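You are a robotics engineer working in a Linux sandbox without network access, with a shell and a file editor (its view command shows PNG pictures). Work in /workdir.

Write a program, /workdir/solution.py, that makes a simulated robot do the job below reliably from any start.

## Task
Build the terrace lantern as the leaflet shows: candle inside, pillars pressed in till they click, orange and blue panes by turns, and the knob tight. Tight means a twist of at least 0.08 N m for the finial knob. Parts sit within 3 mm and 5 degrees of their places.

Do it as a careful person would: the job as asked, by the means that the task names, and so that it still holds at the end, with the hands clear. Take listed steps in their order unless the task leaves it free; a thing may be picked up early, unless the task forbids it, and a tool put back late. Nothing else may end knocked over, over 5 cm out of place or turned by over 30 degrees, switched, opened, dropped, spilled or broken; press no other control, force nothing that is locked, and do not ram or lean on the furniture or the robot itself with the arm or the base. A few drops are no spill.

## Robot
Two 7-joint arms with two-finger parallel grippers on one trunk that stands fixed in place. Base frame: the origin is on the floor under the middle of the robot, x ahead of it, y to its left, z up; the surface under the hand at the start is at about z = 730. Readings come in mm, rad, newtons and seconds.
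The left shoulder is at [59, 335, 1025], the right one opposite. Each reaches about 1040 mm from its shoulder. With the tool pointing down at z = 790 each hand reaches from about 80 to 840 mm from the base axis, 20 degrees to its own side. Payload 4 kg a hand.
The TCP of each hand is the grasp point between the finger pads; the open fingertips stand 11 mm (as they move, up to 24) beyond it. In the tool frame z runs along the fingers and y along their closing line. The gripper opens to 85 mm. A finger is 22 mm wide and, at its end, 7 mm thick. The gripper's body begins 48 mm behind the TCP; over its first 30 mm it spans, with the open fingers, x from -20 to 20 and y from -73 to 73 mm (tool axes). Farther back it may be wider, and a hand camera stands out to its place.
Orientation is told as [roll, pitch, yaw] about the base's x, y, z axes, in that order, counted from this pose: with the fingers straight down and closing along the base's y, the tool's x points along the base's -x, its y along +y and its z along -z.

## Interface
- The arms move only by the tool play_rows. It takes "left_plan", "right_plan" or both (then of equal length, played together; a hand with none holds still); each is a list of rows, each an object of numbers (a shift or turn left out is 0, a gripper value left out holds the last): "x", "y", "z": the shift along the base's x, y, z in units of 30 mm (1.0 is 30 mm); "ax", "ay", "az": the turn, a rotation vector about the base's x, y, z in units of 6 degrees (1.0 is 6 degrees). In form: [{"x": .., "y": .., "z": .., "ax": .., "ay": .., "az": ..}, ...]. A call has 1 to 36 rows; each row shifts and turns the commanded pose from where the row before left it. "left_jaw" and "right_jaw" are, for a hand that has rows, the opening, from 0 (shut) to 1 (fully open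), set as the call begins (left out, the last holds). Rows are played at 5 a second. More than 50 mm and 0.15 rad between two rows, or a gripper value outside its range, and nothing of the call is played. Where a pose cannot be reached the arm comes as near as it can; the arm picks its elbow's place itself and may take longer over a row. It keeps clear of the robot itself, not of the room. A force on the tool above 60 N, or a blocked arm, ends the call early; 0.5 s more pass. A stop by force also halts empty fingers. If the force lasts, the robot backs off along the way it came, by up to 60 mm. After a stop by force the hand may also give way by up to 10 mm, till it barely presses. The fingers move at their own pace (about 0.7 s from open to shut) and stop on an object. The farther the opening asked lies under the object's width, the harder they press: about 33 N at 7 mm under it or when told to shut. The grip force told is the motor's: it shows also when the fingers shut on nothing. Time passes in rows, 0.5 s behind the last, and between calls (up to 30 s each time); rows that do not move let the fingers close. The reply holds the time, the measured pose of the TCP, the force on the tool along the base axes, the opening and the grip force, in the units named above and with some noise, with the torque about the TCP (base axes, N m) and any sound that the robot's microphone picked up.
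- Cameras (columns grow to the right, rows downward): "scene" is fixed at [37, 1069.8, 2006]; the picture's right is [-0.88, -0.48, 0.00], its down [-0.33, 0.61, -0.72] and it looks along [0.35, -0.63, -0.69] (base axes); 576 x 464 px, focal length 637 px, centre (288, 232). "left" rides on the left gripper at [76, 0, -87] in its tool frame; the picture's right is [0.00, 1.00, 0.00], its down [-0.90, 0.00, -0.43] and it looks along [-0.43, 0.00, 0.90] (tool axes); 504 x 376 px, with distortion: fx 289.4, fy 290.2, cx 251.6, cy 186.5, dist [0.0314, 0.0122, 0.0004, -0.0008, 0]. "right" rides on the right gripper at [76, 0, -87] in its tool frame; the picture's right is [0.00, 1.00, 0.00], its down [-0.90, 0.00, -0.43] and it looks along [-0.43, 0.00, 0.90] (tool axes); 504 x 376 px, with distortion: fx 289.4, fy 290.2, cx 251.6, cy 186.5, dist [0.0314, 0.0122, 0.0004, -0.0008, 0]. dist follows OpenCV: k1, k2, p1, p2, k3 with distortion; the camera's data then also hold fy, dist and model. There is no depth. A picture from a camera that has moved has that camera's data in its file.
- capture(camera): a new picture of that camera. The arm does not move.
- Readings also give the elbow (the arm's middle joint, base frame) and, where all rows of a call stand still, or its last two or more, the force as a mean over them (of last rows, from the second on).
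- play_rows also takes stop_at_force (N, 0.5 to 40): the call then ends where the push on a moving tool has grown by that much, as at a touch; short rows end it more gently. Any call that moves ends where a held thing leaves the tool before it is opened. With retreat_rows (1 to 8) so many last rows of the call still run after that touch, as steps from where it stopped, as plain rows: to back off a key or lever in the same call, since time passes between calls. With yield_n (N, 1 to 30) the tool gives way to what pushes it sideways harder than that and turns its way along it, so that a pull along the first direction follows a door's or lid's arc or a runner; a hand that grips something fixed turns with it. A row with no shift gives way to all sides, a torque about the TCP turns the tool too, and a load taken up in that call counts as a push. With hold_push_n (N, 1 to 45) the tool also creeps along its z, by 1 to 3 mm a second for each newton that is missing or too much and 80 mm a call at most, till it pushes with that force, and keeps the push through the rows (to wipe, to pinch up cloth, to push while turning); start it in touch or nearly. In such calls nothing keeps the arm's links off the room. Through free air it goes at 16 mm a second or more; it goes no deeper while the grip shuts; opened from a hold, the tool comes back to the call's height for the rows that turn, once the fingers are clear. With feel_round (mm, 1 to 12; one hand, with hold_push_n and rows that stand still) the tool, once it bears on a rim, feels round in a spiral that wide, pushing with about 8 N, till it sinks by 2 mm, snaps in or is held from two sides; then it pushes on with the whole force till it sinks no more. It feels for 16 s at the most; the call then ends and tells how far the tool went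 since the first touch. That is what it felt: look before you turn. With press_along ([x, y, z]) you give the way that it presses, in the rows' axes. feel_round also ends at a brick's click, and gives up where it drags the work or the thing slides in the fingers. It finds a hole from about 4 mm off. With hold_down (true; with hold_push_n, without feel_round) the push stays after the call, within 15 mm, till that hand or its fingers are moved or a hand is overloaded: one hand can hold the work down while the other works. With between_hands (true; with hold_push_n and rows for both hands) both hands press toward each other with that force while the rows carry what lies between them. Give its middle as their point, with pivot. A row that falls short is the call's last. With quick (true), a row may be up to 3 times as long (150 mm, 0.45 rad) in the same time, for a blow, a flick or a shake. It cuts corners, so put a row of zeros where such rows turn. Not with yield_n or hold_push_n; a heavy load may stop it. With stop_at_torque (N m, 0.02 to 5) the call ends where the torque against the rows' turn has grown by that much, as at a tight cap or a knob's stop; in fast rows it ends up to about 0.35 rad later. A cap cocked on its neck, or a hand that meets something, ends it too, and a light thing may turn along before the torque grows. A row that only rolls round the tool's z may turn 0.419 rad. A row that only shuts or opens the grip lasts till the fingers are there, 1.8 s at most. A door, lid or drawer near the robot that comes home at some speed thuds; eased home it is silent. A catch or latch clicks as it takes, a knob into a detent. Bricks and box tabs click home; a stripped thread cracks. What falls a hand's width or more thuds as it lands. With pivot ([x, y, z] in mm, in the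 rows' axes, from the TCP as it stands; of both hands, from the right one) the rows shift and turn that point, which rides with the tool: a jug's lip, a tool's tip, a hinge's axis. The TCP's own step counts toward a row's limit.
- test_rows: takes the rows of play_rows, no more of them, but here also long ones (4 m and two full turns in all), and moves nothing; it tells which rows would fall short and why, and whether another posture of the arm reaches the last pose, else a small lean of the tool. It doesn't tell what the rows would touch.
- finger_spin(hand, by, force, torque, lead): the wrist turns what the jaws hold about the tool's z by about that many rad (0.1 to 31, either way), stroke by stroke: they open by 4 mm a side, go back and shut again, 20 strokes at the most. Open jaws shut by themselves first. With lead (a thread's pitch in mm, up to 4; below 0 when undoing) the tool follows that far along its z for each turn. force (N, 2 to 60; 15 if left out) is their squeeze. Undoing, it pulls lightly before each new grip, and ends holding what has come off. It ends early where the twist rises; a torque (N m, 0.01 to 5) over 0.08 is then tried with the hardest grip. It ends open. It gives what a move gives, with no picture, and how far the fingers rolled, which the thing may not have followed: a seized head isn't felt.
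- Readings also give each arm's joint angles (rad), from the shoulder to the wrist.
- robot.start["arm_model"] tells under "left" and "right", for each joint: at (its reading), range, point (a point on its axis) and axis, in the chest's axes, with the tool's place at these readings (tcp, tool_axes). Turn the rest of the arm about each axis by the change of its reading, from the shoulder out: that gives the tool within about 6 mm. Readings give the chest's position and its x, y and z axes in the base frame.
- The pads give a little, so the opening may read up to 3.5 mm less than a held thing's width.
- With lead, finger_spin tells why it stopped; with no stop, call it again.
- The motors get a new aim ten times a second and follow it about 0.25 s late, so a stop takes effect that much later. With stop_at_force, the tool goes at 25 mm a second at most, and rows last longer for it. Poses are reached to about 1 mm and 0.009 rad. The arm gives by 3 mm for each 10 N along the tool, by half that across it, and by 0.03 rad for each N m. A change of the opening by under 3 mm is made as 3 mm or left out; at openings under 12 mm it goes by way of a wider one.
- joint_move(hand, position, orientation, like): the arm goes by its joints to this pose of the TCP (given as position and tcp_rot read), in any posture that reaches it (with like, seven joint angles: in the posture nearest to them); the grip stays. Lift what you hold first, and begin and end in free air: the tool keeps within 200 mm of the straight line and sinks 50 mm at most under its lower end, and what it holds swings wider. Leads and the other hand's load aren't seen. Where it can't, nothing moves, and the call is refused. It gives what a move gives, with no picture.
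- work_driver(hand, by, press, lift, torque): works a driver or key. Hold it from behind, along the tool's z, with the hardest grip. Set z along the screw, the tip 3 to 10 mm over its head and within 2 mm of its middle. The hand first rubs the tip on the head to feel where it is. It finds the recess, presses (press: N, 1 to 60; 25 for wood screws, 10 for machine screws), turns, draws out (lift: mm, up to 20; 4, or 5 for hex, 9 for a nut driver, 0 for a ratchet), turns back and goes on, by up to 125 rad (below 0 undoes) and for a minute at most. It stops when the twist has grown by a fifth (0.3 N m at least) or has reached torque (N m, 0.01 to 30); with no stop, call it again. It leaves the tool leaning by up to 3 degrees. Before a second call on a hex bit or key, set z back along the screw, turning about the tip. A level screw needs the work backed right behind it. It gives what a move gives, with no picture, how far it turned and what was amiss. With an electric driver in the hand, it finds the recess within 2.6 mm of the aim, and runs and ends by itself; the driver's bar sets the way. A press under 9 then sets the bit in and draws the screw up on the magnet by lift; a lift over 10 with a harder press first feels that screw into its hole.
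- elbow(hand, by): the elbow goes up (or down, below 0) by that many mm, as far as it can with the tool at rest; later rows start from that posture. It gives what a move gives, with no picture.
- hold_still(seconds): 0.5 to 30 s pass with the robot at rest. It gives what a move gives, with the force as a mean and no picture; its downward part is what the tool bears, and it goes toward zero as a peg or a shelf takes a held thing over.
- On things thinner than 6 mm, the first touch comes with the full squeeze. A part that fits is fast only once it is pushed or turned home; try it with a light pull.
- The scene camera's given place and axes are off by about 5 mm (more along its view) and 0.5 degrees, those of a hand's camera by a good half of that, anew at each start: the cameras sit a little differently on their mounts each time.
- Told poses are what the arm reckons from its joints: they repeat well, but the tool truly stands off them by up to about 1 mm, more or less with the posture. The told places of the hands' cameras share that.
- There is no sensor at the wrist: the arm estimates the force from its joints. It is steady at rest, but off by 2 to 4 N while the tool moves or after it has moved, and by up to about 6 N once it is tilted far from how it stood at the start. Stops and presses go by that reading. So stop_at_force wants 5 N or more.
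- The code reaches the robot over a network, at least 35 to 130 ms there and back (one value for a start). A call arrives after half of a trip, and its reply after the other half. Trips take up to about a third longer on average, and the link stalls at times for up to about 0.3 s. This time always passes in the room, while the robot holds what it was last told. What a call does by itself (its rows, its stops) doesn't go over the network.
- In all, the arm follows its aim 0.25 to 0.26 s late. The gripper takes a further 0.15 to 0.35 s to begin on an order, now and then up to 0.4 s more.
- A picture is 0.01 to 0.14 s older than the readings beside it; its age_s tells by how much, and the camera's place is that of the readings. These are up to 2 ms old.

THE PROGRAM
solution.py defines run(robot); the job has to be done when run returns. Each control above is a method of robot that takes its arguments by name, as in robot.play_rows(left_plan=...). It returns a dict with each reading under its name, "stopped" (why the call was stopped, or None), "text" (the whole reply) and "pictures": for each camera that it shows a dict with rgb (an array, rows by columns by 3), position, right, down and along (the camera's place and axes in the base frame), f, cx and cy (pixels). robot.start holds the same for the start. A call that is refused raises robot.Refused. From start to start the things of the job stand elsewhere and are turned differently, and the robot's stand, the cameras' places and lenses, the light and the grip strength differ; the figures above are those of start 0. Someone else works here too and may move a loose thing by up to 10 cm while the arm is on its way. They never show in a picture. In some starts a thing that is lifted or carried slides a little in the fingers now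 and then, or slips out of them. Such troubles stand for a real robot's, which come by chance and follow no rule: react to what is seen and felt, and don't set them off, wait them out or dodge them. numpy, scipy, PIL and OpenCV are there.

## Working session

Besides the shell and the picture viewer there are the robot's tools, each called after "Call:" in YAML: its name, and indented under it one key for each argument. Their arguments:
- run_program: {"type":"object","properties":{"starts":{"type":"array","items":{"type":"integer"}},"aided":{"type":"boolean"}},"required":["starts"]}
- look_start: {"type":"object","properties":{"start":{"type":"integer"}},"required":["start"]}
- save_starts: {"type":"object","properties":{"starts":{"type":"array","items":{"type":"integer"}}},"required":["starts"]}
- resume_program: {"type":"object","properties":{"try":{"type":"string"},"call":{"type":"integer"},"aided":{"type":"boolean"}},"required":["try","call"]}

Start 0 reads:
time: 0.0
left_position: [480.2, 254.1, 1057.3]
left_tcp_rot: [-0.002, -0.002, -0.004]
left_force: [0.0, 0.0, 0.0]
left_ft_torque: [0.0, 0.0, 0.0]
left_finger_gap: 85.3
left_grip_force: 0.0
left_joint angles: [-0.147, 0.319, -0.449, 1.473, 0.138, 1.379, 2.838]
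left_elbow: [186.9, 354.9, 1425.0]
right_position: [521.9, -150.9, 1006.9]
right_tcp_rot: [0.0, 0.0, -0.002]
right_force: [0.0, 0.0, 0.0]
right_ft_torque: [0.0, 0.0, 0.0]
right_finger_gap: 85.3
right_grip_force: 0.2
right_joint angles: [-0.016, 0.562, -0.661, 1.344, 0.342, 1.351, 2.496]
right_elbow: [280.1, -340.0, 1382.7]
chest position: [0.0, -0.0, 1024.9]
chest axes: [[1.0, -0.0004, 0.0], [0.0004, 1.0, 0.0], [0.0, 0.0, 1.0]]
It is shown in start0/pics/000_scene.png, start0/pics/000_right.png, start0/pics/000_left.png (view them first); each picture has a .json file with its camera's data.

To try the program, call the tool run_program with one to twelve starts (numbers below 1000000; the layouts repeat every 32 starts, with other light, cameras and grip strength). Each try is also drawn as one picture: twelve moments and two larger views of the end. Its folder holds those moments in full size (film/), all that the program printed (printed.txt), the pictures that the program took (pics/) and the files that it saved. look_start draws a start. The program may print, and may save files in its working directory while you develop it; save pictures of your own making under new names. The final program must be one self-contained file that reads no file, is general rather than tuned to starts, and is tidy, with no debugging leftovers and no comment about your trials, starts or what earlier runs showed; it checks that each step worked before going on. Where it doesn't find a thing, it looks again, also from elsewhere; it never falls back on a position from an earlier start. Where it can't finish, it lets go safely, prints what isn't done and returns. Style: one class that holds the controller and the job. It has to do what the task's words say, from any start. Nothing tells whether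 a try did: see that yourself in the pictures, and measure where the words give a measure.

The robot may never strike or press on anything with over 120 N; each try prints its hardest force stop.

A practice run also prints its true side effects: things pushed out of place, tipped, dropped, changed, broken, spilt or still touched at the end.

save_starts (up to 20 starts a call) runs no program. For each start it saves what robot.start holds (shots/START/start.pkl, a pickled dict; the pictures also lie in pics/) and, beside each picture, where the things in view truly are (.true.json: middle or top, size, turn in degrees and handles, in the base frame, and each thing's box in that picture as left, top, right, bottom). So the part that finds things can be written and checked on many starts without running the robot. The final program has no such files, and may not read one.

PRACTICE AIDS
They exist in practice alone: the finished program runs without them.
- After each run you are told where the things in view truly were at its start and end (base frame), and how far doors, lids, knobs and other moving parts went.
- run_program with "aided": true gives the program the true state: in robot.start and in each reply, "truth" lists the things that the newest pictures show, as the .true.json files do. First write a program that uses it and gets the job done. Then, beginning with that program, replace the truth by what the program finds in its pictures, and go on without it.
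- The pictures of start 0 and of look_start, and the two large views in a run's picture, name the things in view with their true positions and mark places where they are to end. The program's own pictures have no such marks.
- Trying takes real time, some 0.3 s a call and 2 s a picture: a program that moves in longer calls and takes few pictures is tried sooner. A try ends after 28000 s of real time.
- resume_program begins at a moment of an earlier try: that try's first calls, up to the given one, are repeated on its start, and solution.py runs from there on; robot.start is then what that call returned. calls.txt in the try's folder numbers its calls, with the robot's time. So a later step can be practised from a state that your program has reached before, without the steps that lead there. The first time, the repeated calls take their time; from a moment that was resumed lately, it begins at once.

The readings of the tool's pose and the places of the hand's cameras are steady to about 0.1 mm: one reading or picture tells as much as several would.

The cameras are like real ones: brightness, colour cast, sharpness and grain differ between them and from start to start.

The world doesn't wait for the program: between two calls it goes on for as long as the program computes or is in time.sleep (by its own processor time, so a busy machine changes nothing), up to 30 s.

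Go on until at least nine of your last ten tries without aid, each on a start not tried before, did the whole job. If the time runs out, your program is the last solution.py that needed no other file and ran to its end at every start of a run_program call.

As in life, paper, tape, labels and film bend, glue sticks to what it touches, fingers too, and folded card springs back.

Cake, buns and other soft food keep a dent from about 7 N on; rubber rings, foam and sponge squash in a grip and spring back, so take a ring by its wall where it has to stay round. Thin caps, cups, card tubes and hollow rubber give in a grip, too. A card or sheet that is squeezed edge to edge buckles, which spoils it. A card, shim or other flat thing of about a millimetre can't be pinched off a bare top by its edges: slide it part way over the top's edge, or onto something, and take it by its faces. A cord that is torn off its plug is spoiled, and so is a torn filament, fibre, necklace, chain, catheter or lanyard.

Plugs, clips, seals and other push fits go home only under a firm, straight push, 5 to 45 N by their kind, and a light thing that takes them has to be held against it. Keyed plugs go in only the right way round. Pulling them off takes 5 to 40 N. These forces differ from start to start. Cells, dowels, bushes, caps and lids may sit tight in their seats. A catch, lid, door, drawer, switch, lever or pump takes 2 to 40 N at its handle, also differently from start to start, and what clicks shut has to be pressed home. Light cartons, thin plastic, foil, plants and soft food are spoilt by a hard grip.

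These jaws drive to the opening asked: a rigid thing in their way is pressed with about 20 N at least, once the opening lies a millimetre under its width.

```bash
cd /workdir && ls -laR . | head -50 && cat start0/pics/*.json; nproc; python3 -V; python3 -c "import cv2,scipy,numpy;print(cv2.__version__,scipy.__version__,numpy.__version__)"
```

```text
.:
total 16
drwxr-xr-x  4 agent agent 4096 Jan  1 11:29 .
drwxr-xr-x 22 root  root  4096 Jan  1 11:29 ..
drwxr-xr-x  2 agent agent 4096 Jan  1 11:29 pics
drwxr-xr-x  3 agent agent 4096 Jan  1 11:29 start0

./pics:
total 8
drwxr-xr-x 2 agent agent 4096 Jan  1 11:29 .
drwxr-xr-x 4 agent agent 4096 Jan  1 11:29 ..

./start0:
total 12
drwxr-xr-x 3 agent agent 4096 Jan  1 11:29 .
drwxr-xr-x 4 agent agent 4096 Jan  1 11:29 ..
drwxr-xr-x 2 agent agent 4096 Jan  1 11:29 pics

./start0/pics:
total 936
drwxr-xr-x 2 agent agent   4096 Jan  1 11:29 .
drwxr-xr-x 3 agent agent   4096 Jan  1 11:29 ..
-rw-r--r-- 1 agent agent    273 Jan  1  1970 000_left.json
-rw-r--r-- 1 agent agent 224427 Jan  1  1970 000_left.png
-rw-r--r-- 1 agent agent    269 Jan  1  1970 000_right.json
-rw-r--r-- 1 agent agent 268089 Jan  1  1970 000_right.png
-rw-r--r-- 1 agent agent    197 Jan  1  1970 000_scene.json
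-rw-r--r-- 1 agent agent 439363 Jan  1  1970 000_scene.png
{"position": [404.0, 254.2, 1143.4], "right": [0.0048, 1.0, -0.0001], "down": [0.9021, -0.0043, 0.4315], "along": [0.4315, -0.0021, -0.9022], "f": 289.4, "cx": 251.6, "cy": 186.5, "fy": 290.2, "dist": [0.0314, 0.0122, 0.0004, -0.0008, 0], "model": "radial", "age_s": 0.043}{"position": [446.3, -151.0, 1094.1], "right": [0.002, 1.0, 0.0002], "down": [0.903, -0.0018, 0.4295], "along": [0.4295, -0.0007, -0.903], "f": 289.4, "cx": 251.6, "cy": 186.5, "fy": 290.2, "dist": [0.0314, 0.0122, 0.0004, -0.0008, 0], "model": "radial", "age_s": 0.03}{"position": [37.0, 1069.8, 2006.0], "right": [-0.8783, -0.4781, 0.0], "down": [-0.3306, 0.6073, -0.7224], "along": [0.3454, -0.6345, -0.6914], "f": 637.4, "cx": 288.0, "cy": 232.0, "age_s": 0.041}2
Python 3.13.15
4.12.0 1.16.1 2.3.5
```

View /workdir/start0/pics/000_scene.png

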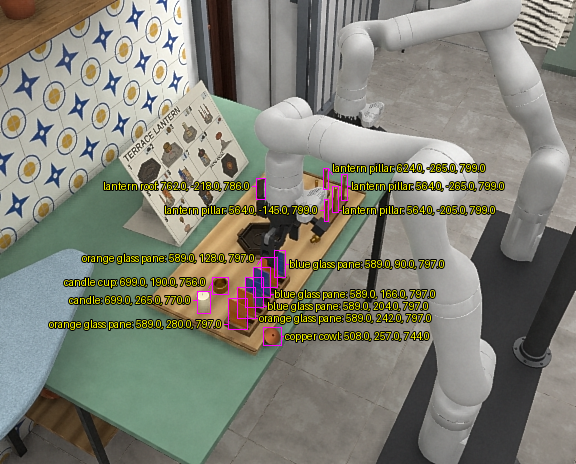

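View /workdir/start0/pics/000_right.png

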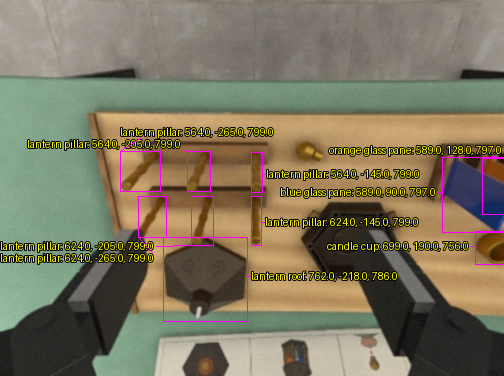

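View /workdir/start0/pics/000_left.png

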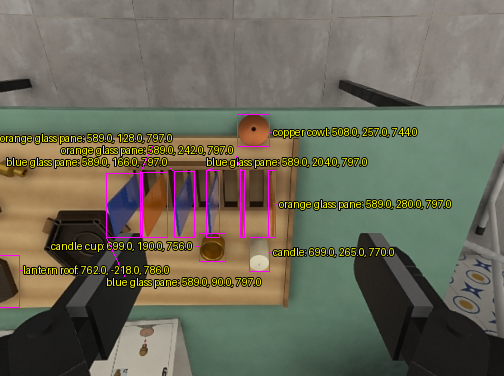

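Call:
save_starts:
  starts: [0,1,2,3,4,5,6,7,8,9,10,11,12,13,14,15,16,17,18,19]

```text
shots/0: start.pkl, pics/000_scene.true.json, pics/000_right.true.json, pics/000_left.true.json
shots/1: start.pkl, pics/000_scene.true.json, pics/000_right.true.json, pics/000_left.true.json
shots/2: start.pkl, pics/000_scene.true.json, pics/000_right.true.json, pics/000_left.true.json
shots/3: start.pkl, pics/000_scene.true.json, pics/000_right.true.json, pics/000_left.true.json
shots/4: start.pkl, pics/000_scene.true.json, pics/000_right.true.json, pics/000_left.true.json
shots/5: start.pkl, pics/000_scene.true.json, pics/000_right.true.json, pics/000_left.true.json
shots/6: start.pkl, pics/000_scene.true.json, pics/000_right.true.json, pics/000_left.true.json
shots/7: start.pkl, pics/000_scene.true.json, pics/000_right.true.json, pics/000_left.true.json
shots/8: start.pkl, pics/000_scene.true.json, pics/000_right.true.json, pics/000_left.true.json
shots/9: start.pkl, pics/000_scene.true.json, pics/000_right.true.json, pics/000_left.true.json
shots/10: start.pkl, pics/000_scene.true.json, pics/000_right.true.json, pics/000_left.true.json
shots/11: start.pkl, pics/000_scene.true.json, pics/000_right.true.json, pics/000_left.true.json
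shots/12: start.pkl, pics/000_scene.true.json, pics/000_right.true.json, pics/000_left.true.json
shots/13: start.pkl, pics/000_scene.true.json, pics/000_right.true.json, pics/000_left.true.json
shots/14: start.pkl, pics/000_scene.true.json, pics/000_right.true.json, pics/000_left.true.json
shots/15: start.pkl, pics/000_scene.true.json, pics/000_right.true.json, pics/000_left.true.json
shots/16: start.pkl, pics/000_scene.true.json, pics/000_right.true.json, pics/000_left.true.json
shots/17: start.pkl, pics/000_scene.true.json, pics/000_right.true.json, pics/000_left.true.json
shots/18: start.pkl, pics/000_scene.true.json, pics/000_right.true.json, pics/000_left.true.json
shots/19: start.pkl, pics/000_scene.true.json, pics/000_right.true.json, pics/000_left.true.json
```

Call:
look_start:
  start: 1

```text
time: 0.0
left_position: [489.7, 236.0, 1052.7]
left_tcp_rot: [0.0, 0.0, 0.0]
left_force: [0.0, 0.0, 0.0]
left_ft_torque: [0.0, 0.0, 0.0]
left_finger_gap: 85.2
left_grip_force: 0.1
left_joint angles: [-0.157, 0.368, -0.541, 1.438, 0.19, 1.388, 2.752]
left_elbow: [206.2, 358.9, 1417.9]
right_position: [486.5, -242.0, 1052.9]
right_tcp_rot: [0.0, 0.0, 0.0]
right_force: [0.0, 0.0, 0.0]
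right_ft_torque: [0.0, 0.0, 0.0]
right_finger_gap: 85.2
right_grip_force: 0.0
right_joint angles: [-0.489, 0.536, -1.148, 1.44, 0.487, 1.475, 2.491]
right_elbow: [240.9, -437.1, 1390.2]
chest position: [0.0, 0.1, 1024.8]
chest axes: [[1.0, -0.0004, 0.0], [0.0004, 1.0, 0.0], [0.0, 0.0, 1.0]]
pictures: runs/002_start1/pics/000_scene.png, runs/002_start1/pics/000_right.png, runs/002_start1/pics/000_left.png
```

```bash
cd /workdir && ls -R shots/0 runs; for c in scene left right; do echo $c; cat shots/0/pics/000_$c.true.json; echo; done; python3 -c "
import pickle
d=pickle.load(open('shots/0/start.pkl','rb'))
for k,v in d.items():
    if k!='pictures': print(k,repr(v))
for k,v in d['pictures'].items(): print(k,{a:(b if a!='rgb' else b.shape) for a,b in v.items()})
"
```

```text
runs:
002_start1

runs/002_start1:
pics

runs/002_start1/pics:
000_left.json
000_left.png
000_right.json
000_right.png
000_scene.json
000_scene.png

shots/0:
pics
start.pkl

shots/0/pics:
000_left.json
000_left.png
000_left.true.json
000_right.json
000_right.png
000_right.true.json
000_scene.json
000_scene.png
000_scene.true.json
scene
{"time_s": 0.0, "things": [{"name": "candle cup", "centre": [699.0, 190.0, 756.0], "size": [40.0, 40.0, 22.0], "yaw": -90.0, "tilt": 0, "foot_top_z": [745.0, 767.0], "box": [212, 277, 228, 294]}, {"name": "candle", "centre": [699.0, 265.0, 770.0], "size": [30.0, 30.0, 50.0], "yaw": -90.0, "tilt": 0, "foot_top_z": [745.0, 795.0], "box": [197, 291, 210, 313]}, {"name": "orange glass pane", "centre": [589.0, 280.0, 797.0], "size": [46.0, 3.0, 104.0], "yaw": 0.0, "tilt": 0, "foot_top_z": [745.0, 849.0], "box": [228, 298, 247, 329]}, {"name": "blue glass pane", "centre": [589.0, 204.0, 797.0], "size": [46.0, 3.0, 104.0], "yaw": 0.0, "tilt": 0, "foot_top_z": [745.0, 849.0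], "box": [245, 277, 263, 307]}, {"name": "orange glass pane", "centre": [589.0, 242.0, 797.0], "size": [46.0, 3.0, 104.0], "yaw": 0.0, "tilt": 0, "foot_top_z": [745.0, 849.0], "box": [237, 287, 255, 318]}, {"name": "blue glass pane", "centre": [589.0, 166.0, 797.0], "size": [46.0, 3.0, 104.0], "yaw": 0.0, "tilt": 0, "foot_top_z": [745.0, 849.0], "box": [253, 267, 270, 297]}, {"name": "orange glass pane", "centre": [589.0, 128.0, 797.0], "size": [46.0, 3.0, 104.0], "yaw": 0.0, "tilt": 0, "foot_top_z": [745.0, 849.0], "box": [261, 257, 277, 287]}, {"name": "blue glass pane", "centre": [589.0, 90.0, 797.0], "size": [46.0, 3.0, 104.0], "yaw": 0.0, "tilt": 0, "foot_top_z": [745.0, 849.0], "box": [274, 250, 285, 277]}, {"name": "lantern roof", "centre": [762.0, -218.0, 786.0], "size": [139.0, 120.0, 82.0], "yaw": -63.0, "tilt": 0, "foot_top_z": [745.0, 827.0], "box": [256, 178, 265, 199]}, {"name": "copper cowl", "centre": [508.0, 257.0, 744.0], "size": [44.0, 44.0, 9.0], "yaw": -75.0, "tilt": 28, "foot_top_z": [727.0, 761.0], "box": [263, 327, 281, 345]}, {"name": "lantern pillar", "centre": [564.0, -145.0, 799.0], "size": [10.0, 10.0, 103.0], "yaw": -90.0, "tilt": 0, "foot_top_z": [748.0, 851.0], "box": [324, 199, 328, 221]}, {"name": "lantern pillar", "centre": [564.0, -205.0, 799.0], "size": [10.0, 10.0, 103.0], "yaw": -90.0, "tilt": 0, "foot_top_z": [748.0, 851.0], "box": [332, 186, 338, 212]}, {"name": "lantern pillar", "centre": [564.0, -265.0, 799.0], "size": [10.0, 10.0, 103.0], "yaw": -90.0, "tilt": 0, "foot_top_z": [748.0, 851.0], "box": [341, 174, 347, 200]}, {"name": "lantern pillar", "centre": [624.0, -145.0, 799.0], "size": [10.0, 10.0, 103.0], "yaw": -90.0, "tilt": 0, "foot_top_z": [748.0, 851.0]}, {"name": "lantern pillar", "centre": [624.0, -205.0, 799.0], "size":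 [10.0, 10.0, 103.0], "yaw": -90.0, "tilt": 0, "foot_top_z": [748.0, 851.0]}, {"name": "lantern pillar", "centre": [624.0, -265.0, 799.0], "size": [10.0, 10.0, 103.0], "yaw": -90.0, "tilt": 0, "foot_top_z": [748.0, 851.0], "box": [323, 168, 328, 189]}]}
left
{"time_s": 0.0, "things": [{"name": "candle cup", "centre": [699.0, 190.0, 756.0], "size": [40.0, 40.0, 22.0], "yaw": -90.0, "tilt": 0, "foot_top_z": [745.0, 767.0], "box": [199, 233, 225, 261]}, {"name": "candle", "centre": [699.0, 265.0, 770.0], "size": [30.0, 30.0, 50.0], "yaw": -90.0, "tilt": 0, "foot_top_z": [745.0, 795.0], "box": [249, 237, 269, 271]}, {"name": "orange glass pane", "centre": [589.0, 280.0, 797.0], "size": [46.0, 3.0, 104.0], "yaw": 0.0, "tilt": 0, "foot_top_z": [745.0, 849.0], "box": [268, 170, 275, 237]}, {"name": "blue glass pane", "centre": [589.0, 204.0, 797.0], "size": [46.0, 3.0, 104.0], "yaw": 0.0, "tilt": 0, "foot_top_z": [745.0, 849.0], "box": [206, 170, 219, 237]}, {"name": "orange glass pane", "centre": [589.0, 242.0, 797.0], "size": [46.0, 3.0, 104.0], "yaw": 0.0, "tilt": 0, "foot_top_z": [745.0, 849.0], "box": [240, 170, 244, 237]}, {"name": "blue glass pane", "centre": [589.0, 166.0, 797.0], "size": [46.0, 3.0, 104.0], "yaw": 0.0, "tilt": 0, "foot_top_z": [745.0, 849.0], "box": [174, 171, 194, 237]}, {"name": "orange glass pane", "centre": [589.0, 128.0, 797.0], "size": [46.0, 3.0, 104.0], "yaw": 0.0, "tilt": 0, "foot_top_z": [745.0, 849.0], "box": [140, 172, 167, 237]}, {"name": "blue glass pane", "centre": [589.0, 90.0, 797.0], "size": [46.0, 3.0, 104.0], "yaw": 0.0, "tilt": 0, "foot_top_z": [745.0, 849.0], "box": [106, 173, 142, 237]}, {"name": "lantern roof", "centre": [762.0, -218.0, 786.0], "size": [139.0, 120.0, 82.0], "yaw": -63.0, "tilt": 0, "foot_top_z": [745.0, 827.0],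 "box": [-8, 255, 19, 307]}, {"name": "copper cowl", "centre": [508.0, 257.0, 744.0], "size": [44.0, 44.0, 9.0], "yaw": -75.0, "tilt": 28, "foot_top_z": [727.0, 761.0], "box": [237, 114, 269, 146]}, {"name": "lantern pillar", "centre": [564.0, -145.0, 799.0], "size": [10.0, 10.0, 103.0], "yaw": -90.0, "tilt": 0, "foot_top_z": [748.0, 851.0]}, {"name": "lantern pillar", "centre": [564.0, -205.0, 799.0], "size": [10.0, 10.0, 103.0], "yaw": -90.0, "tilt": 0, "foot_top_z": [748.0, 851.0]}, {"name": "lantern pillar", "centre": [564.0, -265.0, 799.0], "size": [10.0, 10.0, 103.0], "yaw": -90.0, "tilt": 0, "foot_top_z": [748.0, 851.0]}, {"name": "lantern pillar", "centre": [624.0, -145.0, 799.0], "size": [10.0, 10.0, 103.0], "yaw": -90.0, "tilt": 0, "foot_top_z": [748.0, 851.0]}, {"name": "lantern pillar", "centre": [624.0, -205.0, 799.0], "size": [10.0, 10.0, 103.0], "yaw": -90.0, "tilt": 0, "foot_top_z": [748.0, 851.0]}, {"name": "lantern pillar", "centre": [624.0, -265.0, 799.0], "size": [10.0, 10.0, 103.0], "yaw": -90.0, "tilt": 0, "foot_top_z": [748.0, 851.0]}]}
right
{"time_s": 0.0, "things": [{"name": "candle cup", "centre": [699.0, 190.0, 756.0], "size": [40.0, 40.0, 22.0], "yaw": -90.0, "tilt": 0, "foot_top_z": [745.0, 767.0], "box": [475, 231, 509, 264]}, {"name": "candle", "centre": [699.0, 265.0, 770.0], "size": [30.0, 30.0, 50.0], "yaw": -90.0, "tilt": 0, "foot_top_z": [745.0, 795.0]}, {"name": "orange glass pane", "centre": [589.0, 280.0, 797.0], "size": [46.0, 3.0, 104.0], "yaw": 0.0, "tilt": 0, "foot_top_z": [745.0, 849.0]}, {"name": "blue glass pane", "centre": [589.0, 204.0, 797.0], "size": [46.0, 3.0, 104.0], "yaw": 0.0, "tilt": 0, "foot_top_z": [745.0, 849.0]}, {"name": "orange glass pane", "centre": [589.0, 242.0, 797.0], "size": [46.0, 3.0, 104.0], "yaw": 0.0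, "tilt": 0, "foot_top_z": [745.0, 849.0]}, {"name": "blue glass pane", "centre": [589.0, 166.0, 797.0], "size": [46.0, 3.0, 104.0], "yaw": 0.0, "tilt": 0, "foot_top_z": [745.0, 849.0]}, {"name": "orange glass pane", "centre": [589.0, 128.0, 797.0], "size": [46.0, 3.0, 104.0], "yaw": 0.0, "tilt": 0, "foot_top_z": [745.0, 849.0], "box": [482, 158, 509, 214]}, {"name": "blue glass pane", "centre": [589.0, 90.0, 797.0], "size": [46.0, 3.0, 104.0], "yaw": 0.0, "tilt": 0, "foot_top_z": [745.0, 849.0], "box": [442, 157, 509, 232]}, {"name": "lantern roof", "centre": [762.0, -218.0, 786.0], "size": [139.0, 120.0, 82.0], "yaw": -63.0, "tilt": 0, "foot_top_z": [745.0, 827.0], "box": [163, 237, 247, 321]}, {"name": "copper cowl", "centre": [508.0, 257.0, 744.0], "size": [44.0, 44.0, 9.0], "yaw": -75.0, "tilt": 28, "foot_top_z": [727.0, 761.0]}, {"name": "lantern pillar", "centre": [564.0, -145.0, 799.0], "size": [10.0, 10.0, 103.0], "yaw": -90.0, "tilt": 0, "foot_top_z": [748.0, 851.0], "box": [251, 152, 262, 192]}, {"name": "lantern pillar", "centre": [564.0, -205.0, 799.0], "size": [10.0, 10.0, 103.0], "yaw": -90.0, "tilt": 0, "foot_top_z": [748.0, 851.0], "box": [187, 151, 210, 191]}, {"name": "lantern pillar", "centre": [564.0, -265.0, 799.0], "size": [10.0, 10.0, 103.0], "yaw": -90.0, "tilt": 0, "foot_top_z": [748.0, 851.0], "box": [120, 151, 160, 191]}, {"name": "lantern pillar", "centre": [624.0, -145.0, 799.0], "size": [10.0, 10.0, 103.0], "yaw": -90.0, "tilt": 0, "foot_top_z": [748.0, 851.0], "box": [251, 196, 261, 245]}, {"name": "lantern pillar", "centre": [624.0, -205.0, 799.0], "size": [10.0, 10.0, 103.0], "yaw": -90.0, "tilt": 0, "foot_top_z": [748.0, 851.0], "box": [191, 196, 213, 245]}, {"name": "lantern pillar", "centre": [624.0, -265.0, 799.0], "size": [10.0, 10.0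, 103.0], "yaw": -90.0, "tilt": 0, "foot_top_z": [748.0, 851.0], "box": [138, 196, 166, 237]}]}
stopped None
text 'time: 0.0\nleft_position: [480.2, 254.1, 1057.3]\nleft_tcp_rot: [-0.002, -0.002, -0.004]\nleft_force: [0.0, 0.0, 0.0]\nleft_ft_torque: [0.0, 0.0, 0.0]\nleft_finger_gap: 85.3\nleft_grip_force: 0.0\nleft_joint angles: [-0.147, 0.319, -0.449, 1.473, 0.138, 1.379, 2.838]\nleft_elbow: [186.9, 354.9, 1425.0]\nright_position: [521.9, -150.9, 1006.9]\nright_tcp_rot: [0.0, 0.0, -0.002]\nright_force: [0.0, 0.0, 0.0]\nright_ft_torque: [0.0, 0.0, 0.0]\nright_finger_gap: 85.3\nright_grip_force: 0.2\nright_joint angles: [-0.016, 0.562, -0.661, 1.344, 0.342, 1.351, 2.496]\nright_elbow: [280.1, -340.0, 1382.7]\nchest position: [0.0, -0.0, 1024.9]\nchest axes: [[1.0, -0.0004, 0.0], [0.0004, 1.0, 0.0], [0.0, 0.0, 1.0]]'
time 0.0
left_position [480.2, 254.1, 1057.3]
left_tcp_rot [-0.002, -0.002, -0.004]
left_force [0.0, 0.0, 0.0]
left_ft_torque [0.0, 0.0, 0.0]
left_finger_gap 85.3
left_grip_force 0.0
left_joint angles [-0.147, 0.319, -0.449, 1.473, 0.138, 1.379, 2.838]
left_elbow [186.9, 354.9, 1425.0]
right_position [521.9, -150.9, 1006.9]
right_tcp_rot [0.0, 0.0, -0.002]
right_force [0.0, 0.0, 0.0]
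right_ft_torque [0.0, 0.0, 0.0]
right_finger_gap 85.3
right_grip_force 0.2
right_joint angles [-0.016, 0.562, -0.661, 1.344, 0.342, 1.351, 2.496]
right_elbow [280.1, -340.0, 1382.7]
chest position [0.0, -0.0, 1024.9]
chest axes [[1.0, -0.0004, 0.0], [0.0004, 1.0, 0.0], [0.0, 0.0, 1.0]]
arm_model {'left': {'at': [-0.14643, 0.31922, -0.44785, 1.47271, 0.1384, 1.37933, 2.83756], 'range': [[-3.05433, 3.05433], [-2.19911, 2.19911], [-3.05433, 3.05433], [0.03491, 2.53073], [-3.05433, 3.05433], [-2.04204, 2.04204], [-3.05433, 3.05433]], 'point': [[60.0, 330.0, -128.4], [59.2, 335.3, 0.0], [123.6, 351.3, 199.8], [187.2, 354.8, 400.4], [380.5, 286.7, 362.0], [479.6, 255.1, 342.0], [479.8, 254.7, 174.5]], 'axis': [[0.0, 0.0, -1.0], [-0.1459, 0.9893, 0.0], [0.3104, 0.0458, 0.9495], [0.2752, 0.9517, -0.1359], [0.9359, -0.2975, -0.1885], [0.3029, 0.953, -0.0004], [0.0016, -0.0009, -1.0]], 'slides': [False, False, False, False, False, False, False], 'tcp': [480.0, 254.6, 32.5], 'tool_axes': [[-1.0, 0.0036, -0.0016], [0.0036, 1.0, -0.0009], [0.0016, -0.0009, -1.0]]}, 'right': {'at': [-0.01571, 0.56112, -0.66113, 1.34425, 0.34191, 1.35088, 2.496], 'range': [[-3.05433, 3.05433], [-2.19911, 2.19911], [-3.05433, 3.05433], [0.03491, 2.53073], [-3.05433, 3.05433], [-2.04204, 2.04204], [-3.05433, 3.05433]], 'point': [[60.0, -330.0, -128.4], [59.9, -335.4, 0.0], [171.8, -343.5, 178.1], [280.5, -340.2, 358.3], [439.8, -212.9, 314.7], [522.4, -150.7, 291.5], [522.2, -150.7, 124.1]], 'axis': [[0.0, 0.0, 1.0], [0.0157, 0.9999, 0.0], [-0.5321, 0.0084, -0.8466], [-0.5074, 0.7973, 0.3268], [-0.78, -0.5862, 0.2191], [-0.6008, 0.7994, -0.0003], [0.0006, 0.0008, 1.0]], 'slides': [False, False, False, False, False, False, False], 'tcp': [522.1, -150.8, -18.0], 'tool_axes': [[-1.0, 0.001, 0.0006], [0.001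, 1.0, -0.0008], [-0.0006, -0.0008, -1.0]]}}
scene {'position': array([  37. , 1069.8, 2006. ]), 'right': array([-0.8783, -0.4781,  0.    ]), 'down': array([-0.3306,  0.6073, -0.7224]), 'along': array([ 0.3454, -0.6345, -0.6914]), 'f': 637.4, 'cx': 288.0, 'cy': 232.0, 'age_s': 0.041, 'rgb': (464, 576, 3)}
right {'position': array([ 446.3, -151. , 1094.1]), 'right': array([2.e-03, 1.e+00, 2.e-04]), 'down': array([ 0.903 , -0.0018,  0.4295]), 'along': array([ 4.295e-01, -7.000e-04, -9.030e-01]), 'f': 289.4, 'cx': 251.6, 'cy': 186.5, 'fy': 290.2, 'dist': array([ 0.0314,  0.0122,  0.0004, -0.0008,  0.    ]), 'model': 'radial', 'age_s': 0.03, 'rgb': (376, 504, 3)}
left {'position': array([ 404. ,  254.2, 1143.4]), 'right': array([ 4.8e-03,  1.0e+00, -1.0e-04]), 'down': array([ 0.9021, -0.0043,  0.4315]), 'along': array([ 0.4315, -0.0021, -0.9022]), 'f': 289.4, 'cx': 251.6, 'cy': 186.5, 'fy': 290.2, 'dist': array([ 0.0314,  0.0122,  0.0004, -0.0008,  0.    ]), 'model': 'radial', 'age_s': 0.043, 'rgb': (376, 504, 3)}
```

View /workdir/runs/002_start1/pics/000_scene.png

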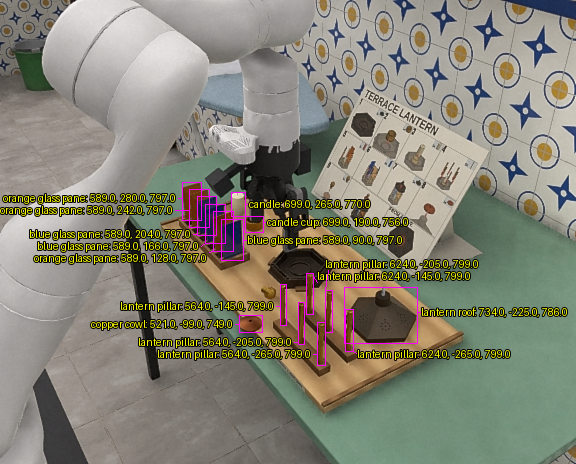

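Call:
save_starts:
  starts: [20,21,22,23,24,25,26,27,28,29,30,31]

```text
shots/20: start.pkl, pics/000_scene.true.json, pics/000_right.true.json, pics/000_left.true.json
shots/21: start.pkl, pics/000_scene.true.json, pics/000_right.true.json, pics/000_left.true.json
shots/22: start.pkl, pics/000_scene.true.json, pics/000_right.true.json, pics/000_left.true.json
shots/23: start.pkl, pics/000_scene.true.json, pics/000_right.true.json, pics/000_left.true.json
shots/24: start.pkl, pics/000_scene.true.json, pics/000_right.true.json, pics/000_left.true.json
shots/25: start.pkl, pics/000_scene.true.json, pics/000_right.true.json, pics/000_left.true.json
shots/26: start.pkl, pics/000_scene.true.json, pics/000_right.true.json, pics/000_left.true.json
shots/27: start.pkl, pics/000_scene.true.json, pics/000_right.true.json, pics/000_left.true.json
shots/28: start.pkl, pics/000_scene.true.json, pics/000_right.true.json, pics/000_left.true.json
shots/29: start.pkl, pics/000_scene.true.json, pics/000_right.true.json, pics/000_left.true.json
shots/30: start.pkl, pics/000_scene.true.json, pics/000_right.true.json, pics/000_left.true.json
shots/31: start.pkl, pics/000_scene.true.json, pics/000_right.true.json, pics/000_left.true.json
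```

```bash
cd /workdir && python3 -c "
import json,glob
for s in range(20):
    th={}
    for c in ['scene','left','right']:
        for t in json.load(open(f'shots/{s}/pics/000_{c}.true.json'))['things']:
            th[(t['name'],tuple(t['centre']))]=t
    print('---',s)
    pil=[];pan=[]
    for (n,c),t in th.items():
        if 'pillar' in n: pil.append((c[0],c[1]))
        elif 'pane' in n: pan.append((c[1],c[0],n[0],t['yaw']))
        else: print('  ',n,c,t['size'],t['yaw'],t['tilt'],t['foot_top_z'], {k:v for k,v in t.items() if k not in ('name','centre','size','yaw','tilt','foot_top_z','box')})
    print('  ',pil); print('  ',sorted(pan))
"
```

```text
--- 0
   candle cup (699.0, 190.0, 756.0) [40.0, 40.0, 22.0] -90.0 0 [745.0, 767.0] {}
   candle (699.0, 265.0, 770.0) [30.0, 30.0, 50.0] -90.0 0 [745.0, 795.0] {}
   lantern roof (762.0, -218.0, 786.0) [139.0, 120.0, 82.0] -63.0 0 [745.0, 827.0] {}
   copper cowl (508.0, 257.0, 744.0) [44.0, 44.0, 9.0] -75.0 28 [727.0, 761.0] {}
   [(564.0, -145.0), (564.0, -205.0), (564.0, -265.0), (624.0, -145.0), (624.0, -205.0), (624.0, -265.0)]
   [(90.0, 589.0, 'b', 0.0), (128.0, 589.0, 'o', 0.0), (166.0, 589.0, 'b', 0.0), (204.0, 589.0, 'b', 0.0), (242.0, 589.0, 'o', 0.0), (280.0, 589.0, 'o', 0.0)]
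--- 1
   candle cup (699.0, 190.0, 756.0) [40.0, 40.0, 22.0] -90.0 0 [745.0, 767.0] {}
   candle (699.0, 265.0, 770.0) [30.0, 30.0, 50.0] -90.0 0 [745.0, 795.0] {}
   lantern roof (734.0, -225.0, 786.0) [139.0, 120.0, 82.0] -90.0 0 [745.0, 827.0] {}
   copper cowl (521.0, -99.0, 749.0) [44.0, 44.0, 9.0] 0.0 0 [745.0, 754.0] {}
   [(564.0, -145.0), (564.0, -205.0), (564.0, -265.0), (624.0, -145.0), (624.0, -205.0), (624.0, -265.0)]
   [(90.0, 589.0, 'b', 0.0), (128.0, 589.0, 'o', 0.0), (166.0, 589.0, 'b', 0.0), (204.0, 589.0, 'b', 0.0), (242.0, 589.0, 'o', 0.0), (280.0, 589.0, 'o', 0.0)]
--- 2
   candle cup (699.0, 190.0, 756.0) [40.0, 40.0, 22.0] -90.0 0 [745.0, 767.0] {}
   candle (746.0, 296.0, 770.0) [30.0, 30.0, 50.0] -178.0 0 [745.0, 795.0] {}
   lantern roof (777.0, -259.0, 786.0) [139.0, 120.0, 82.0] 85.0 0 [745.0, 827.0] {}
   copper cowl (699.0, 115.0, 749.0) [44.0, 44.0, 9.0] -90.0 0 [745.0, 754.0] {}
   [(564.0, -145.0), (564.0, -205.0), (564.0, -265.0), (624.0, -145.0), (624.0, -205.0), (624.0, -265.0)]
   [(90.0, 589.0, 'b', 0.0), (128.0, 589.0, 'o', 0.0), (166.0, 589.0, 'b', 0.0), (204.0, 589.0, 'b', 0.0), (242.0, 589.0, 'o', 0.0), (280.0, 589.0, 'o', 0.0)]
--- 3
   candle cup (583.0, 113.0, 756.0) [40.0, 40.0, 22.0] 152.0 0 [745.0, 767.0] {}
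   candle (670.0, 446.0, 770.0) [30.0, 30.0, 50.0] -91.0 0 [745.0, 795.0] {}
   lantern roof (734.0, -120.0, 786.0) [139.0, 120.0, 82.0] 58.0 0 [745.0, 827.0] {}
   copper cowl (526.0, 290.0, 749.0) [44.0, 44.0, 9.0] 78.0 0 [745.0, 754.0] {}
   [(564.0, 5.0), (564.0, -55.0), (564.0, -115.0), (624.0, 5.0), (624.0, -55.0), (624.0, -115.0)]
   [(240.0, 589.0, 'b', 0.0), (278.0, 589.0, 'o', 0.0), (316.0, 589.0, 'b', 0.0), (354.0, 589.0, 'b', 0.0), (392.0, 589.0, 'o', 0.0), (430.0, 589.0, 'o', 0.0)]
--- 4
   candle cup (520.0, 31.0, 756.0) [40.0, 40.0, 22.0] 83.0 0 [745.0, 767.0] {}
   candle (699.0, 215.0, 770.0) [30.0, 30.0, 50.0] -90.0 0 [745.0, 795.0] {}
   lantern roof (734.0, -275.0, 786.0) [139.0, 120.0, 82.0] -90.0 0 [745.0, 827.0] {}
   copper cowl (510.0, -161.0, 745.0) [44.0, 44.0, 9.0] 51.0 31 [725.0, 765.0] {}
   [(564.0, -195.0), (564.0, -255.0), (564.0, -315.0), (624.0, -195.0), (624.0, -255.0), (624.0, -315.0)]
   [(40.0, 589.0, 'b', 0.0), (78.0, 589.0, 'o', 0.0), (116.0, 589.0, 'b', 0.0), (154.0, 589.0, 'b', 0.0), (192.0, 589.0, 'o', 0.0), (230.0, 589.0, 'o', 0.0)]
--- 5
   candle cup (509.0, 269.0, 750.0) [40.0, 40.0, 22.0] -168.0 40 [727.0, 774.0] {}
   candle (699.0, 315.0, 770.0) [30.0, 30.0, 50.0] -90.0 0 [745.0, 795.0] {}
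   lantern roof (750.0, -206.0, 786.0) [139.0, 120.0, 82.0] -71.0 0 [745.0, 827.0] {}
   copper cowl (510.0, 123.0, 745.0) [44.0, 44.0, 9.0] 143.0 30 [726.0, 764.0] {}
   [(564.0, -95.0), (564.0, -155.0), (564.0, -215.0), (624.0, -95.0), (624.0, -155.0), (624.0, -215.0)]
   [(140.0, 589.0, 'b', 0.0), (178.0, 589.0, 'o', 0.0), (216.0, 589.0, 'b', 0.0), (254.0, 589.0, 'b', 0.0), (292.0, 589.0, 'o', 0.0), (330.0, 589.0, 'o', 0.0)]
--- 6
   candle cup (521.0, 159.0, 756.0) [40.0, 40.0, 22.0] -148.0 0 [745.0, 767.0] {}
   candle (699.0, 265.0, 770.0) [30.0, 30.0, 50.0] -90.0 0 [745.0, 795.0] {}
   lantern roof (768.0, -244.0, 786.0) [139.0, 120.0, 82.0] -176.0 0 [745.0, 827.0] {}
   copper cowl (802.0, -57.0, 749.0) [44.0, 44.0, 9.0] 25.0 0 [745.0, 754.0] {}
   [(564.0, -145.0), (564.0, -205.0), (564.0, -265.0), (624.0, -145.0), (624.0, -205.0), (624.0, -265.0)]
   [(90.0, 589.0, 'b', 0.0), (128.0, 589.0, 'o', 0.0), (166.0, 589.0, 'b', 0.0), (204.0, 589.0, 'b', 0.0), (242.0, 589.0, 'o', 0.0), (280.0, 589.0, 'o', 0.0)]
--- 7
   candle cup (593.0, 66.0, 756.0) [40.0, 40.0, 22.0] 105.0 0 [745.0, 767.0] {}
   candle (749.0, 315.0, 770.0) [30.0, 30.0, 50.0] -90.0 0 [745.0, 795.0] {}
   lantern roof (768.0, -181.0, 786.0) [139.0, 120.0, 82.0] -77.0 0 [745.0, 827.0] {}
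   copper cowl (565.0, 151.0, 748.0) [44.0, 44.0, 9.0] -94.0 41 [729.0, 767.0] {}
   [(614.0, -95.0), (614.0, -155.0), (614.0, -215.0), (674.0, -95.0), (674.0, -155.0), (674.0, -215.0)]
   [(140.0, 639.0, 'b', 0.0), (178.0, 639.0, 'o', 0.0), (216.0, 639.0, 'b', 0.0), (254.0, 639.0, 'b', 0.0), (292.0, 639.0, 'o', 0.0), (330.0, 639.0, 'o', 0.0)]
--- 8
   candle cup (571.0, 251.0, 756.0) [40.0, 40.0, 22.0] -35.0 0 [745.0, 767.0] {}
   candle (826.0, 395.0, 770.0) [30.0, 30.0, 50.0] -69.0 0 [745.0, 795.0] {}
   lantern roof (795.0, -127.0, 786.0) [139.0, 120.0, 82.0] 2.0 0 [745.0, 827.0] {}
   copper cowl (749.0, 215.0, 749.0) [44.0, 44.0, 9.0] -90.0 0 [745.0, 754.0] {}
   [(614.0, -45.0), (614.0, -105.0), (614.0, -165.0), (674.0, -45.0), (674.0, -105.0), (674.0, -165.0)]
   [(190.0, 639.0, 'b', 0.0), (228.0, 639.0, 'o', 0.0), (266.0, 639.0, 'b', 0.0), (304.0, 639.0, 'b', 0.0), (342.0, 639.0, 'o', 0.0), (380.0, 639.0, 'o', 0.0)]
--- 9
   candle cup (749.0, 240.0, 756.0) [40.0, 40.0, 22.0] -90.0 0 [745.0, 767.0] {}
   candle (749.0, 315.0, 770.0) [30.0, 30.0, 50.0] -90.0 0 [745.0, 795.0] {}
   lantern roof (784.0, -175.0, 786.0) [139.0, 120.0, 82.0] -90.0 0 [745.0, 827.0] {}
   copper cowl (749.0, 165.0, 749.0) [44.0, 44.0, 9.0] -90.0 0 [745.0, 754.0] {}
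   [(614.0, -95.0), (614.0, -155.0), (614.0, -215.0), (674.0, -95.0), (674.0, -155.0), (674.0, -215.0)]
   [(140.0, 639.0, 'b', 0.0), (178.0, 639.0, 'o', 0.0), (216.0, 639.0, 'b', 0.0), (254.0, 639.0, 'b', 0.0), (292.0, 639.0, 'o', 0.0), (330.0, 639.0, 'o', 0.0)]
--- 10
   candle cup (544.0, 91.0, 756.0) [40.0, 40.0, 22.0] -164.0 0 [745.0, 767.0] {}
   candle (699.0, 365.0, 770.0) [30.0, 30.0, 50.0] -90.0 0 [745.0, 795.0] {}
   lantern roof (747.0, -162.0, 786.0) [139.0, 120.0, 82.0] 39.0 0 [745.0, 827.0] {}
   copper cowl (699.0, 215.0, 749.0) [44.0, 44.0, 9.0] -90.0 0 [745.0, 754.0] {}
   [(564.0, -45.0), (564.0, -105.0), (564.0, -165.0), (624.0, -45.0), (624.0, -105.0), (624.0, -165.0)]
   [(190.0, 589.0, 'b', 0.0), (228.0, 589.0, 'o', 0.0), (266.0, 589.0, 'b', 0.0), (304.0, 589.0, 'b', 0.0), (342.0, 589.0, 'o', 0.0), (380.0, 589.0, 'o', 0.0)]
--- 11
   candle cup (699.0, 190.0, 756.0) [40.0, 40.0, 22.0] -90.0 0 [745.0, 767.0] {}
   candle (699.0, 265.0, 770.0) [30.0, 30.0, 50.0] -90.0 0 [745.0, 795.0] {}
   lantern roof (738.0, -264.0, 786.0) [139.0, 120.0, 82.0] -113.0 0 [745.0, 827.0] {}
   copper cowl (806.0, -57.0, 749.0) [44.0, 44.0, 9.0] 1.0 0 [745.0, 754.0] {}
   [(564.0, -145.0), (564.0, -205.0), (564.0, -265.0), (624.0, -145.0), (624.0, -205.0), (624.0, -265.0)]
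   [(90.0, 589.0, 'b', 0.0), (128.0, 589.0, 'o', 0.0), (166.0, 589.0, 'b', 0.0), (204.0, 589.0, 'b', 0.0), (242.0, 589.0, 'o', 0.0), (280.0, 589.0, 'o', 0.0)]
--- 12
   candle cup (749.0, 190.0, 756.0) [40.0, 40.0, 22.0] -90.0 0 [745.0, 767.0] {}
   candle (749.0, 265.0, 770.0) [30.0, 30.0, 50.0] -90.0 0 [745.0, 795.0] {}
   lantern roof (768.0, -244.0, 786.0) [139.0, 120.0, 82.0] 2.0 0 [745.0, 827.0] {}
   copper cowl (591.0, 34.0, 749.0) [44.0, 44.0, 9.0] -129.0 0 [745.0, 754.0] {}
   [(614.0, -145.0), (614.0, -205.0), (614.0, -265.0), (674.0, -145.0), (674.0, -205.0), (674.0, -265.0)]
   [(90.0, 639.0, 'b', 0.0), (128.0, 639.0, 'o', 0.0), (166.0, 639.0, 'b', 0.0), (204.0, 639.0, 'b', 0.0), (242.0, 639.0, 'o', 0.0), (280.0, 639.0, 'o', 0.0)]
--- 13
   candle cup (559.0, 332.0, 751.0) [40.0, 40.0, 22.0] 10.0 40 [728.0, 774.0] {}
   candle (749.0, 315.0, 770.0) [30.0, 30.0, 50.0] -90.0 0 [745.0, 795.0] {}
   lantern roof (778.0, -214.0, 786.0) [139.0, 120.0, 82.0] -157.0 0 [745.0, 827.0] {}
   copper cowl (749.0, 165.0, 749.0) [44.0, 44.0, 9.0] -90.0 0 [745.0, 754.0] {}
   [(614.0, -95.0), (614.0, -155.0), (614.0, -215.0), (674.0, -95.0), (674.0, -155.0), (674.0, -215.0)]
   [(140.0, 639.0, 'b', 0.0), (178.0, 639.0, 'o', 0.0), (216.0, 639.0, 'b', 0.0), (254.0, 639.0, 'b', 0.0), (292.0, 639.0, 'o', 0.0), (330.0, 639.0, 'o', 0.0)]
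--- 14
   candle cup (867.0, 53.0, 756.0) [40.0, 40.0, 22.0] 88.0 0 [745.0, 767.0] {}
   candle (749.0, 365.0, 770.0) [30.0, 30.0, 50.0] -90.0 0 [745.0, 795.0] {}
   lantern roof (773.0, -137.0, 786.0) [139.0, 120.0, 82.0] 76.0 0 [745.0, 827.0] {}
   copper cowl (562.0, 271.0, 746.0) [44.0, 44.0, 9.0] 120.0 33 [725.0, 766.0] {}
   [(614.0, -45.0), (614.0, -105.0), (614.0, -165.0), (674.0, -45.0), (674.0, -105.0), (674.0, -165.0)]
   [(190.0, 639.0, 'b', 0.0), (228.0, 639.0, 'o', 0.0), (266.0, 639.0, 'b', 0.0), (304.0, 639.0, 'b', 0.0), (342.0, 639.0, 'o', 0.0), (380.0, 639.0, 'o', 0.0)]
--- 15
   candle cup (699.0, 290.0, 756.0) [40.0, 40.0, 22.0] -90.0 0 [745.0, 767.0] {}
   candle (699.0, 365.0, 770.0) [30.0, 30.0, 50.0] -90.0 0 [745.0, 795.0] {}
   lantern roof (744.0, -151.0, 786.0) [139.0, 120.0, 82.0] -117.0 0 [745.0, 827.0] {}
   copper cowl (509.0, 236.0, 744.0) [44.0, 44.0, 9.0] -158.0 29 [727.0, 762.0] {}
   [(564.0, -45.0), (564.0, -105.0), (564.0, -165.0), (624.0, -45.0), (624.0, -105.0), (624.0, -165.0)]
   [(190.0, 589.0, 'b', 0.0), (228.0, 589.0, 'o', 0.0), (266.0, 589.0, 'b', 0.0), (304.0, 589.0, 'b', 0.0), (342.0, 589.0, 'o', 0.0), (380.0, 589.0, 'o', 0.0)]
--- 16
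   candle cup (559.0, 115.0, 751.0) [40.0, 40.0, 22.0] -86.0 42 [728.0, 774.0] {}
   candle (749.0, 315.0, 770.0) [30.0, 30.0, 50.0] -90.0 0 [745.0, 795.0] {}
   lantern roof (796.0, -199.0, 786.0) [139.0, 120.0, 82.0] -57.0 0 [745.0, 827.0] {}
   copper cowl (749.0, 165.0, 749.0) [44.0, 44.0, 9.0] -90.0 0 [745.0, 754.0] {}
   [(614.0, -95.0), (614.0, -155.0), (614.0, -215.0), (674.0, -95.0), (674.0, -155.0), (674.0, -215.0)]
   [(140.0, 639.0, 'b', 0.0), (178.0, 639.0, 'o', 0.0), (216.0, 639.0, 'b', 0.0), (254.0, 639.0, 'b', 0.0), (292.0, 639.0, 'o', 0.0), (330.0, 639.0, 'o', 0.0)]
--- 17
   candle cup (749.0, 340.0, 756.0) [40.0, 40.0, 22.0] -90.0 0 [745.0, 767.0] {}
   candle (749.0, 415.0, 770.0) [30.0, 30.0, 50.0] -90.0 0 [745.0, 795.0] {}
   lantern roof (803.0, -66.0, 786.0) [139.0, 120.0, 82.0] -128.0 0 [745.0, 827.0] {}
   copper cowl (749.0, 265.0, 749.0) [44.0, 44.0, 9.0] -90.0 0 [745.0, 754.0] {}
   [(614.0, 5.0), (614.0, -55.0), (614.0, -115.0), (674.0, 5.0), (674.0, -55.0), (674.0, -115.0)]
   [(240.0, 639.0, 'b', 0.0), (278.0, 639.0, 'o', 0.0), (316.0, 639.0, 'b', 0.0), (354.0, 639.0, 'b', 0.0), (392.0, 639.0, 'o', 0.0), (430.0, 639.0, 'o', 0.0)]
--- 18
   candle cup (524.0, -12.0, 756.0) [40.0, 40.0, 22.0] -163.0 0 [745.0, 767.0] {}
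   candle (699.0, 215.0, 770.0) [30.0, 30.0, 50.0] -90.0 0 [745.0, 795.0] {}
   lantern roof (734.0, -275.0, 786.0) [139.0, 120.0, 82.0] -90.0 0 [745.0, 827.0] {}
   copper cowl (699.0, 65.0, 749.0) [44.0, 44.0, 9.0] -90.0 0 [745.0, 754.0] {}
   [(564.0, -195.0), (564.0, -255.0), (564.0, -315.0), (624.0, -195.0), (624.0, -255.0), (624.0, -315.0)]
   [(40.0, 589.0, 'b', 0.0), (78.0, 589.0, 'o', 0.0), (116.0, 589.0, 'b', 0.0), (154.0, 589.0, 'b', 0.0), (192.0, 589.0, 'o', 0.0), (230.0, 589.0, 'o', 0.0)]
--- 19
   candle cup (749.0, 190.0, 756.0) [40.0, 40.0, 22.0] -90.0 0 [745.0, 767.0] {}
   candle (749.0, 265.0, 770.0) [30.0, 30.0, 50.0] -90.0 0 [745.0, 795.0] {}
   lantern roof (780.0, -258.0, 786.0) [139.0, 120.0, 82.0] -171.0 0 [745.0, 827.0] {}
   copper cowl (844.0, -71.0, 749.0) [44.0, 44.0, 9.0] -7.0 0 [745.0, 754.0] {}
   [(614.0, -145.0), (614.0, -205.0), (614.0, -265.0), (674.0, -145.0), (674.0, -205.0), (674.0, -265.0)]
   [(90.0, 639.0, 'b', 0.0), (128.0, 639.0, 'o', 0.0), (166.0, 639.0, 'b', 0.0), (204.0, 639.0, 'b', 0.0), (242.0, 639.0, 'o', 0.0), (280.0, 639.0, 'o', 0.0)]
```

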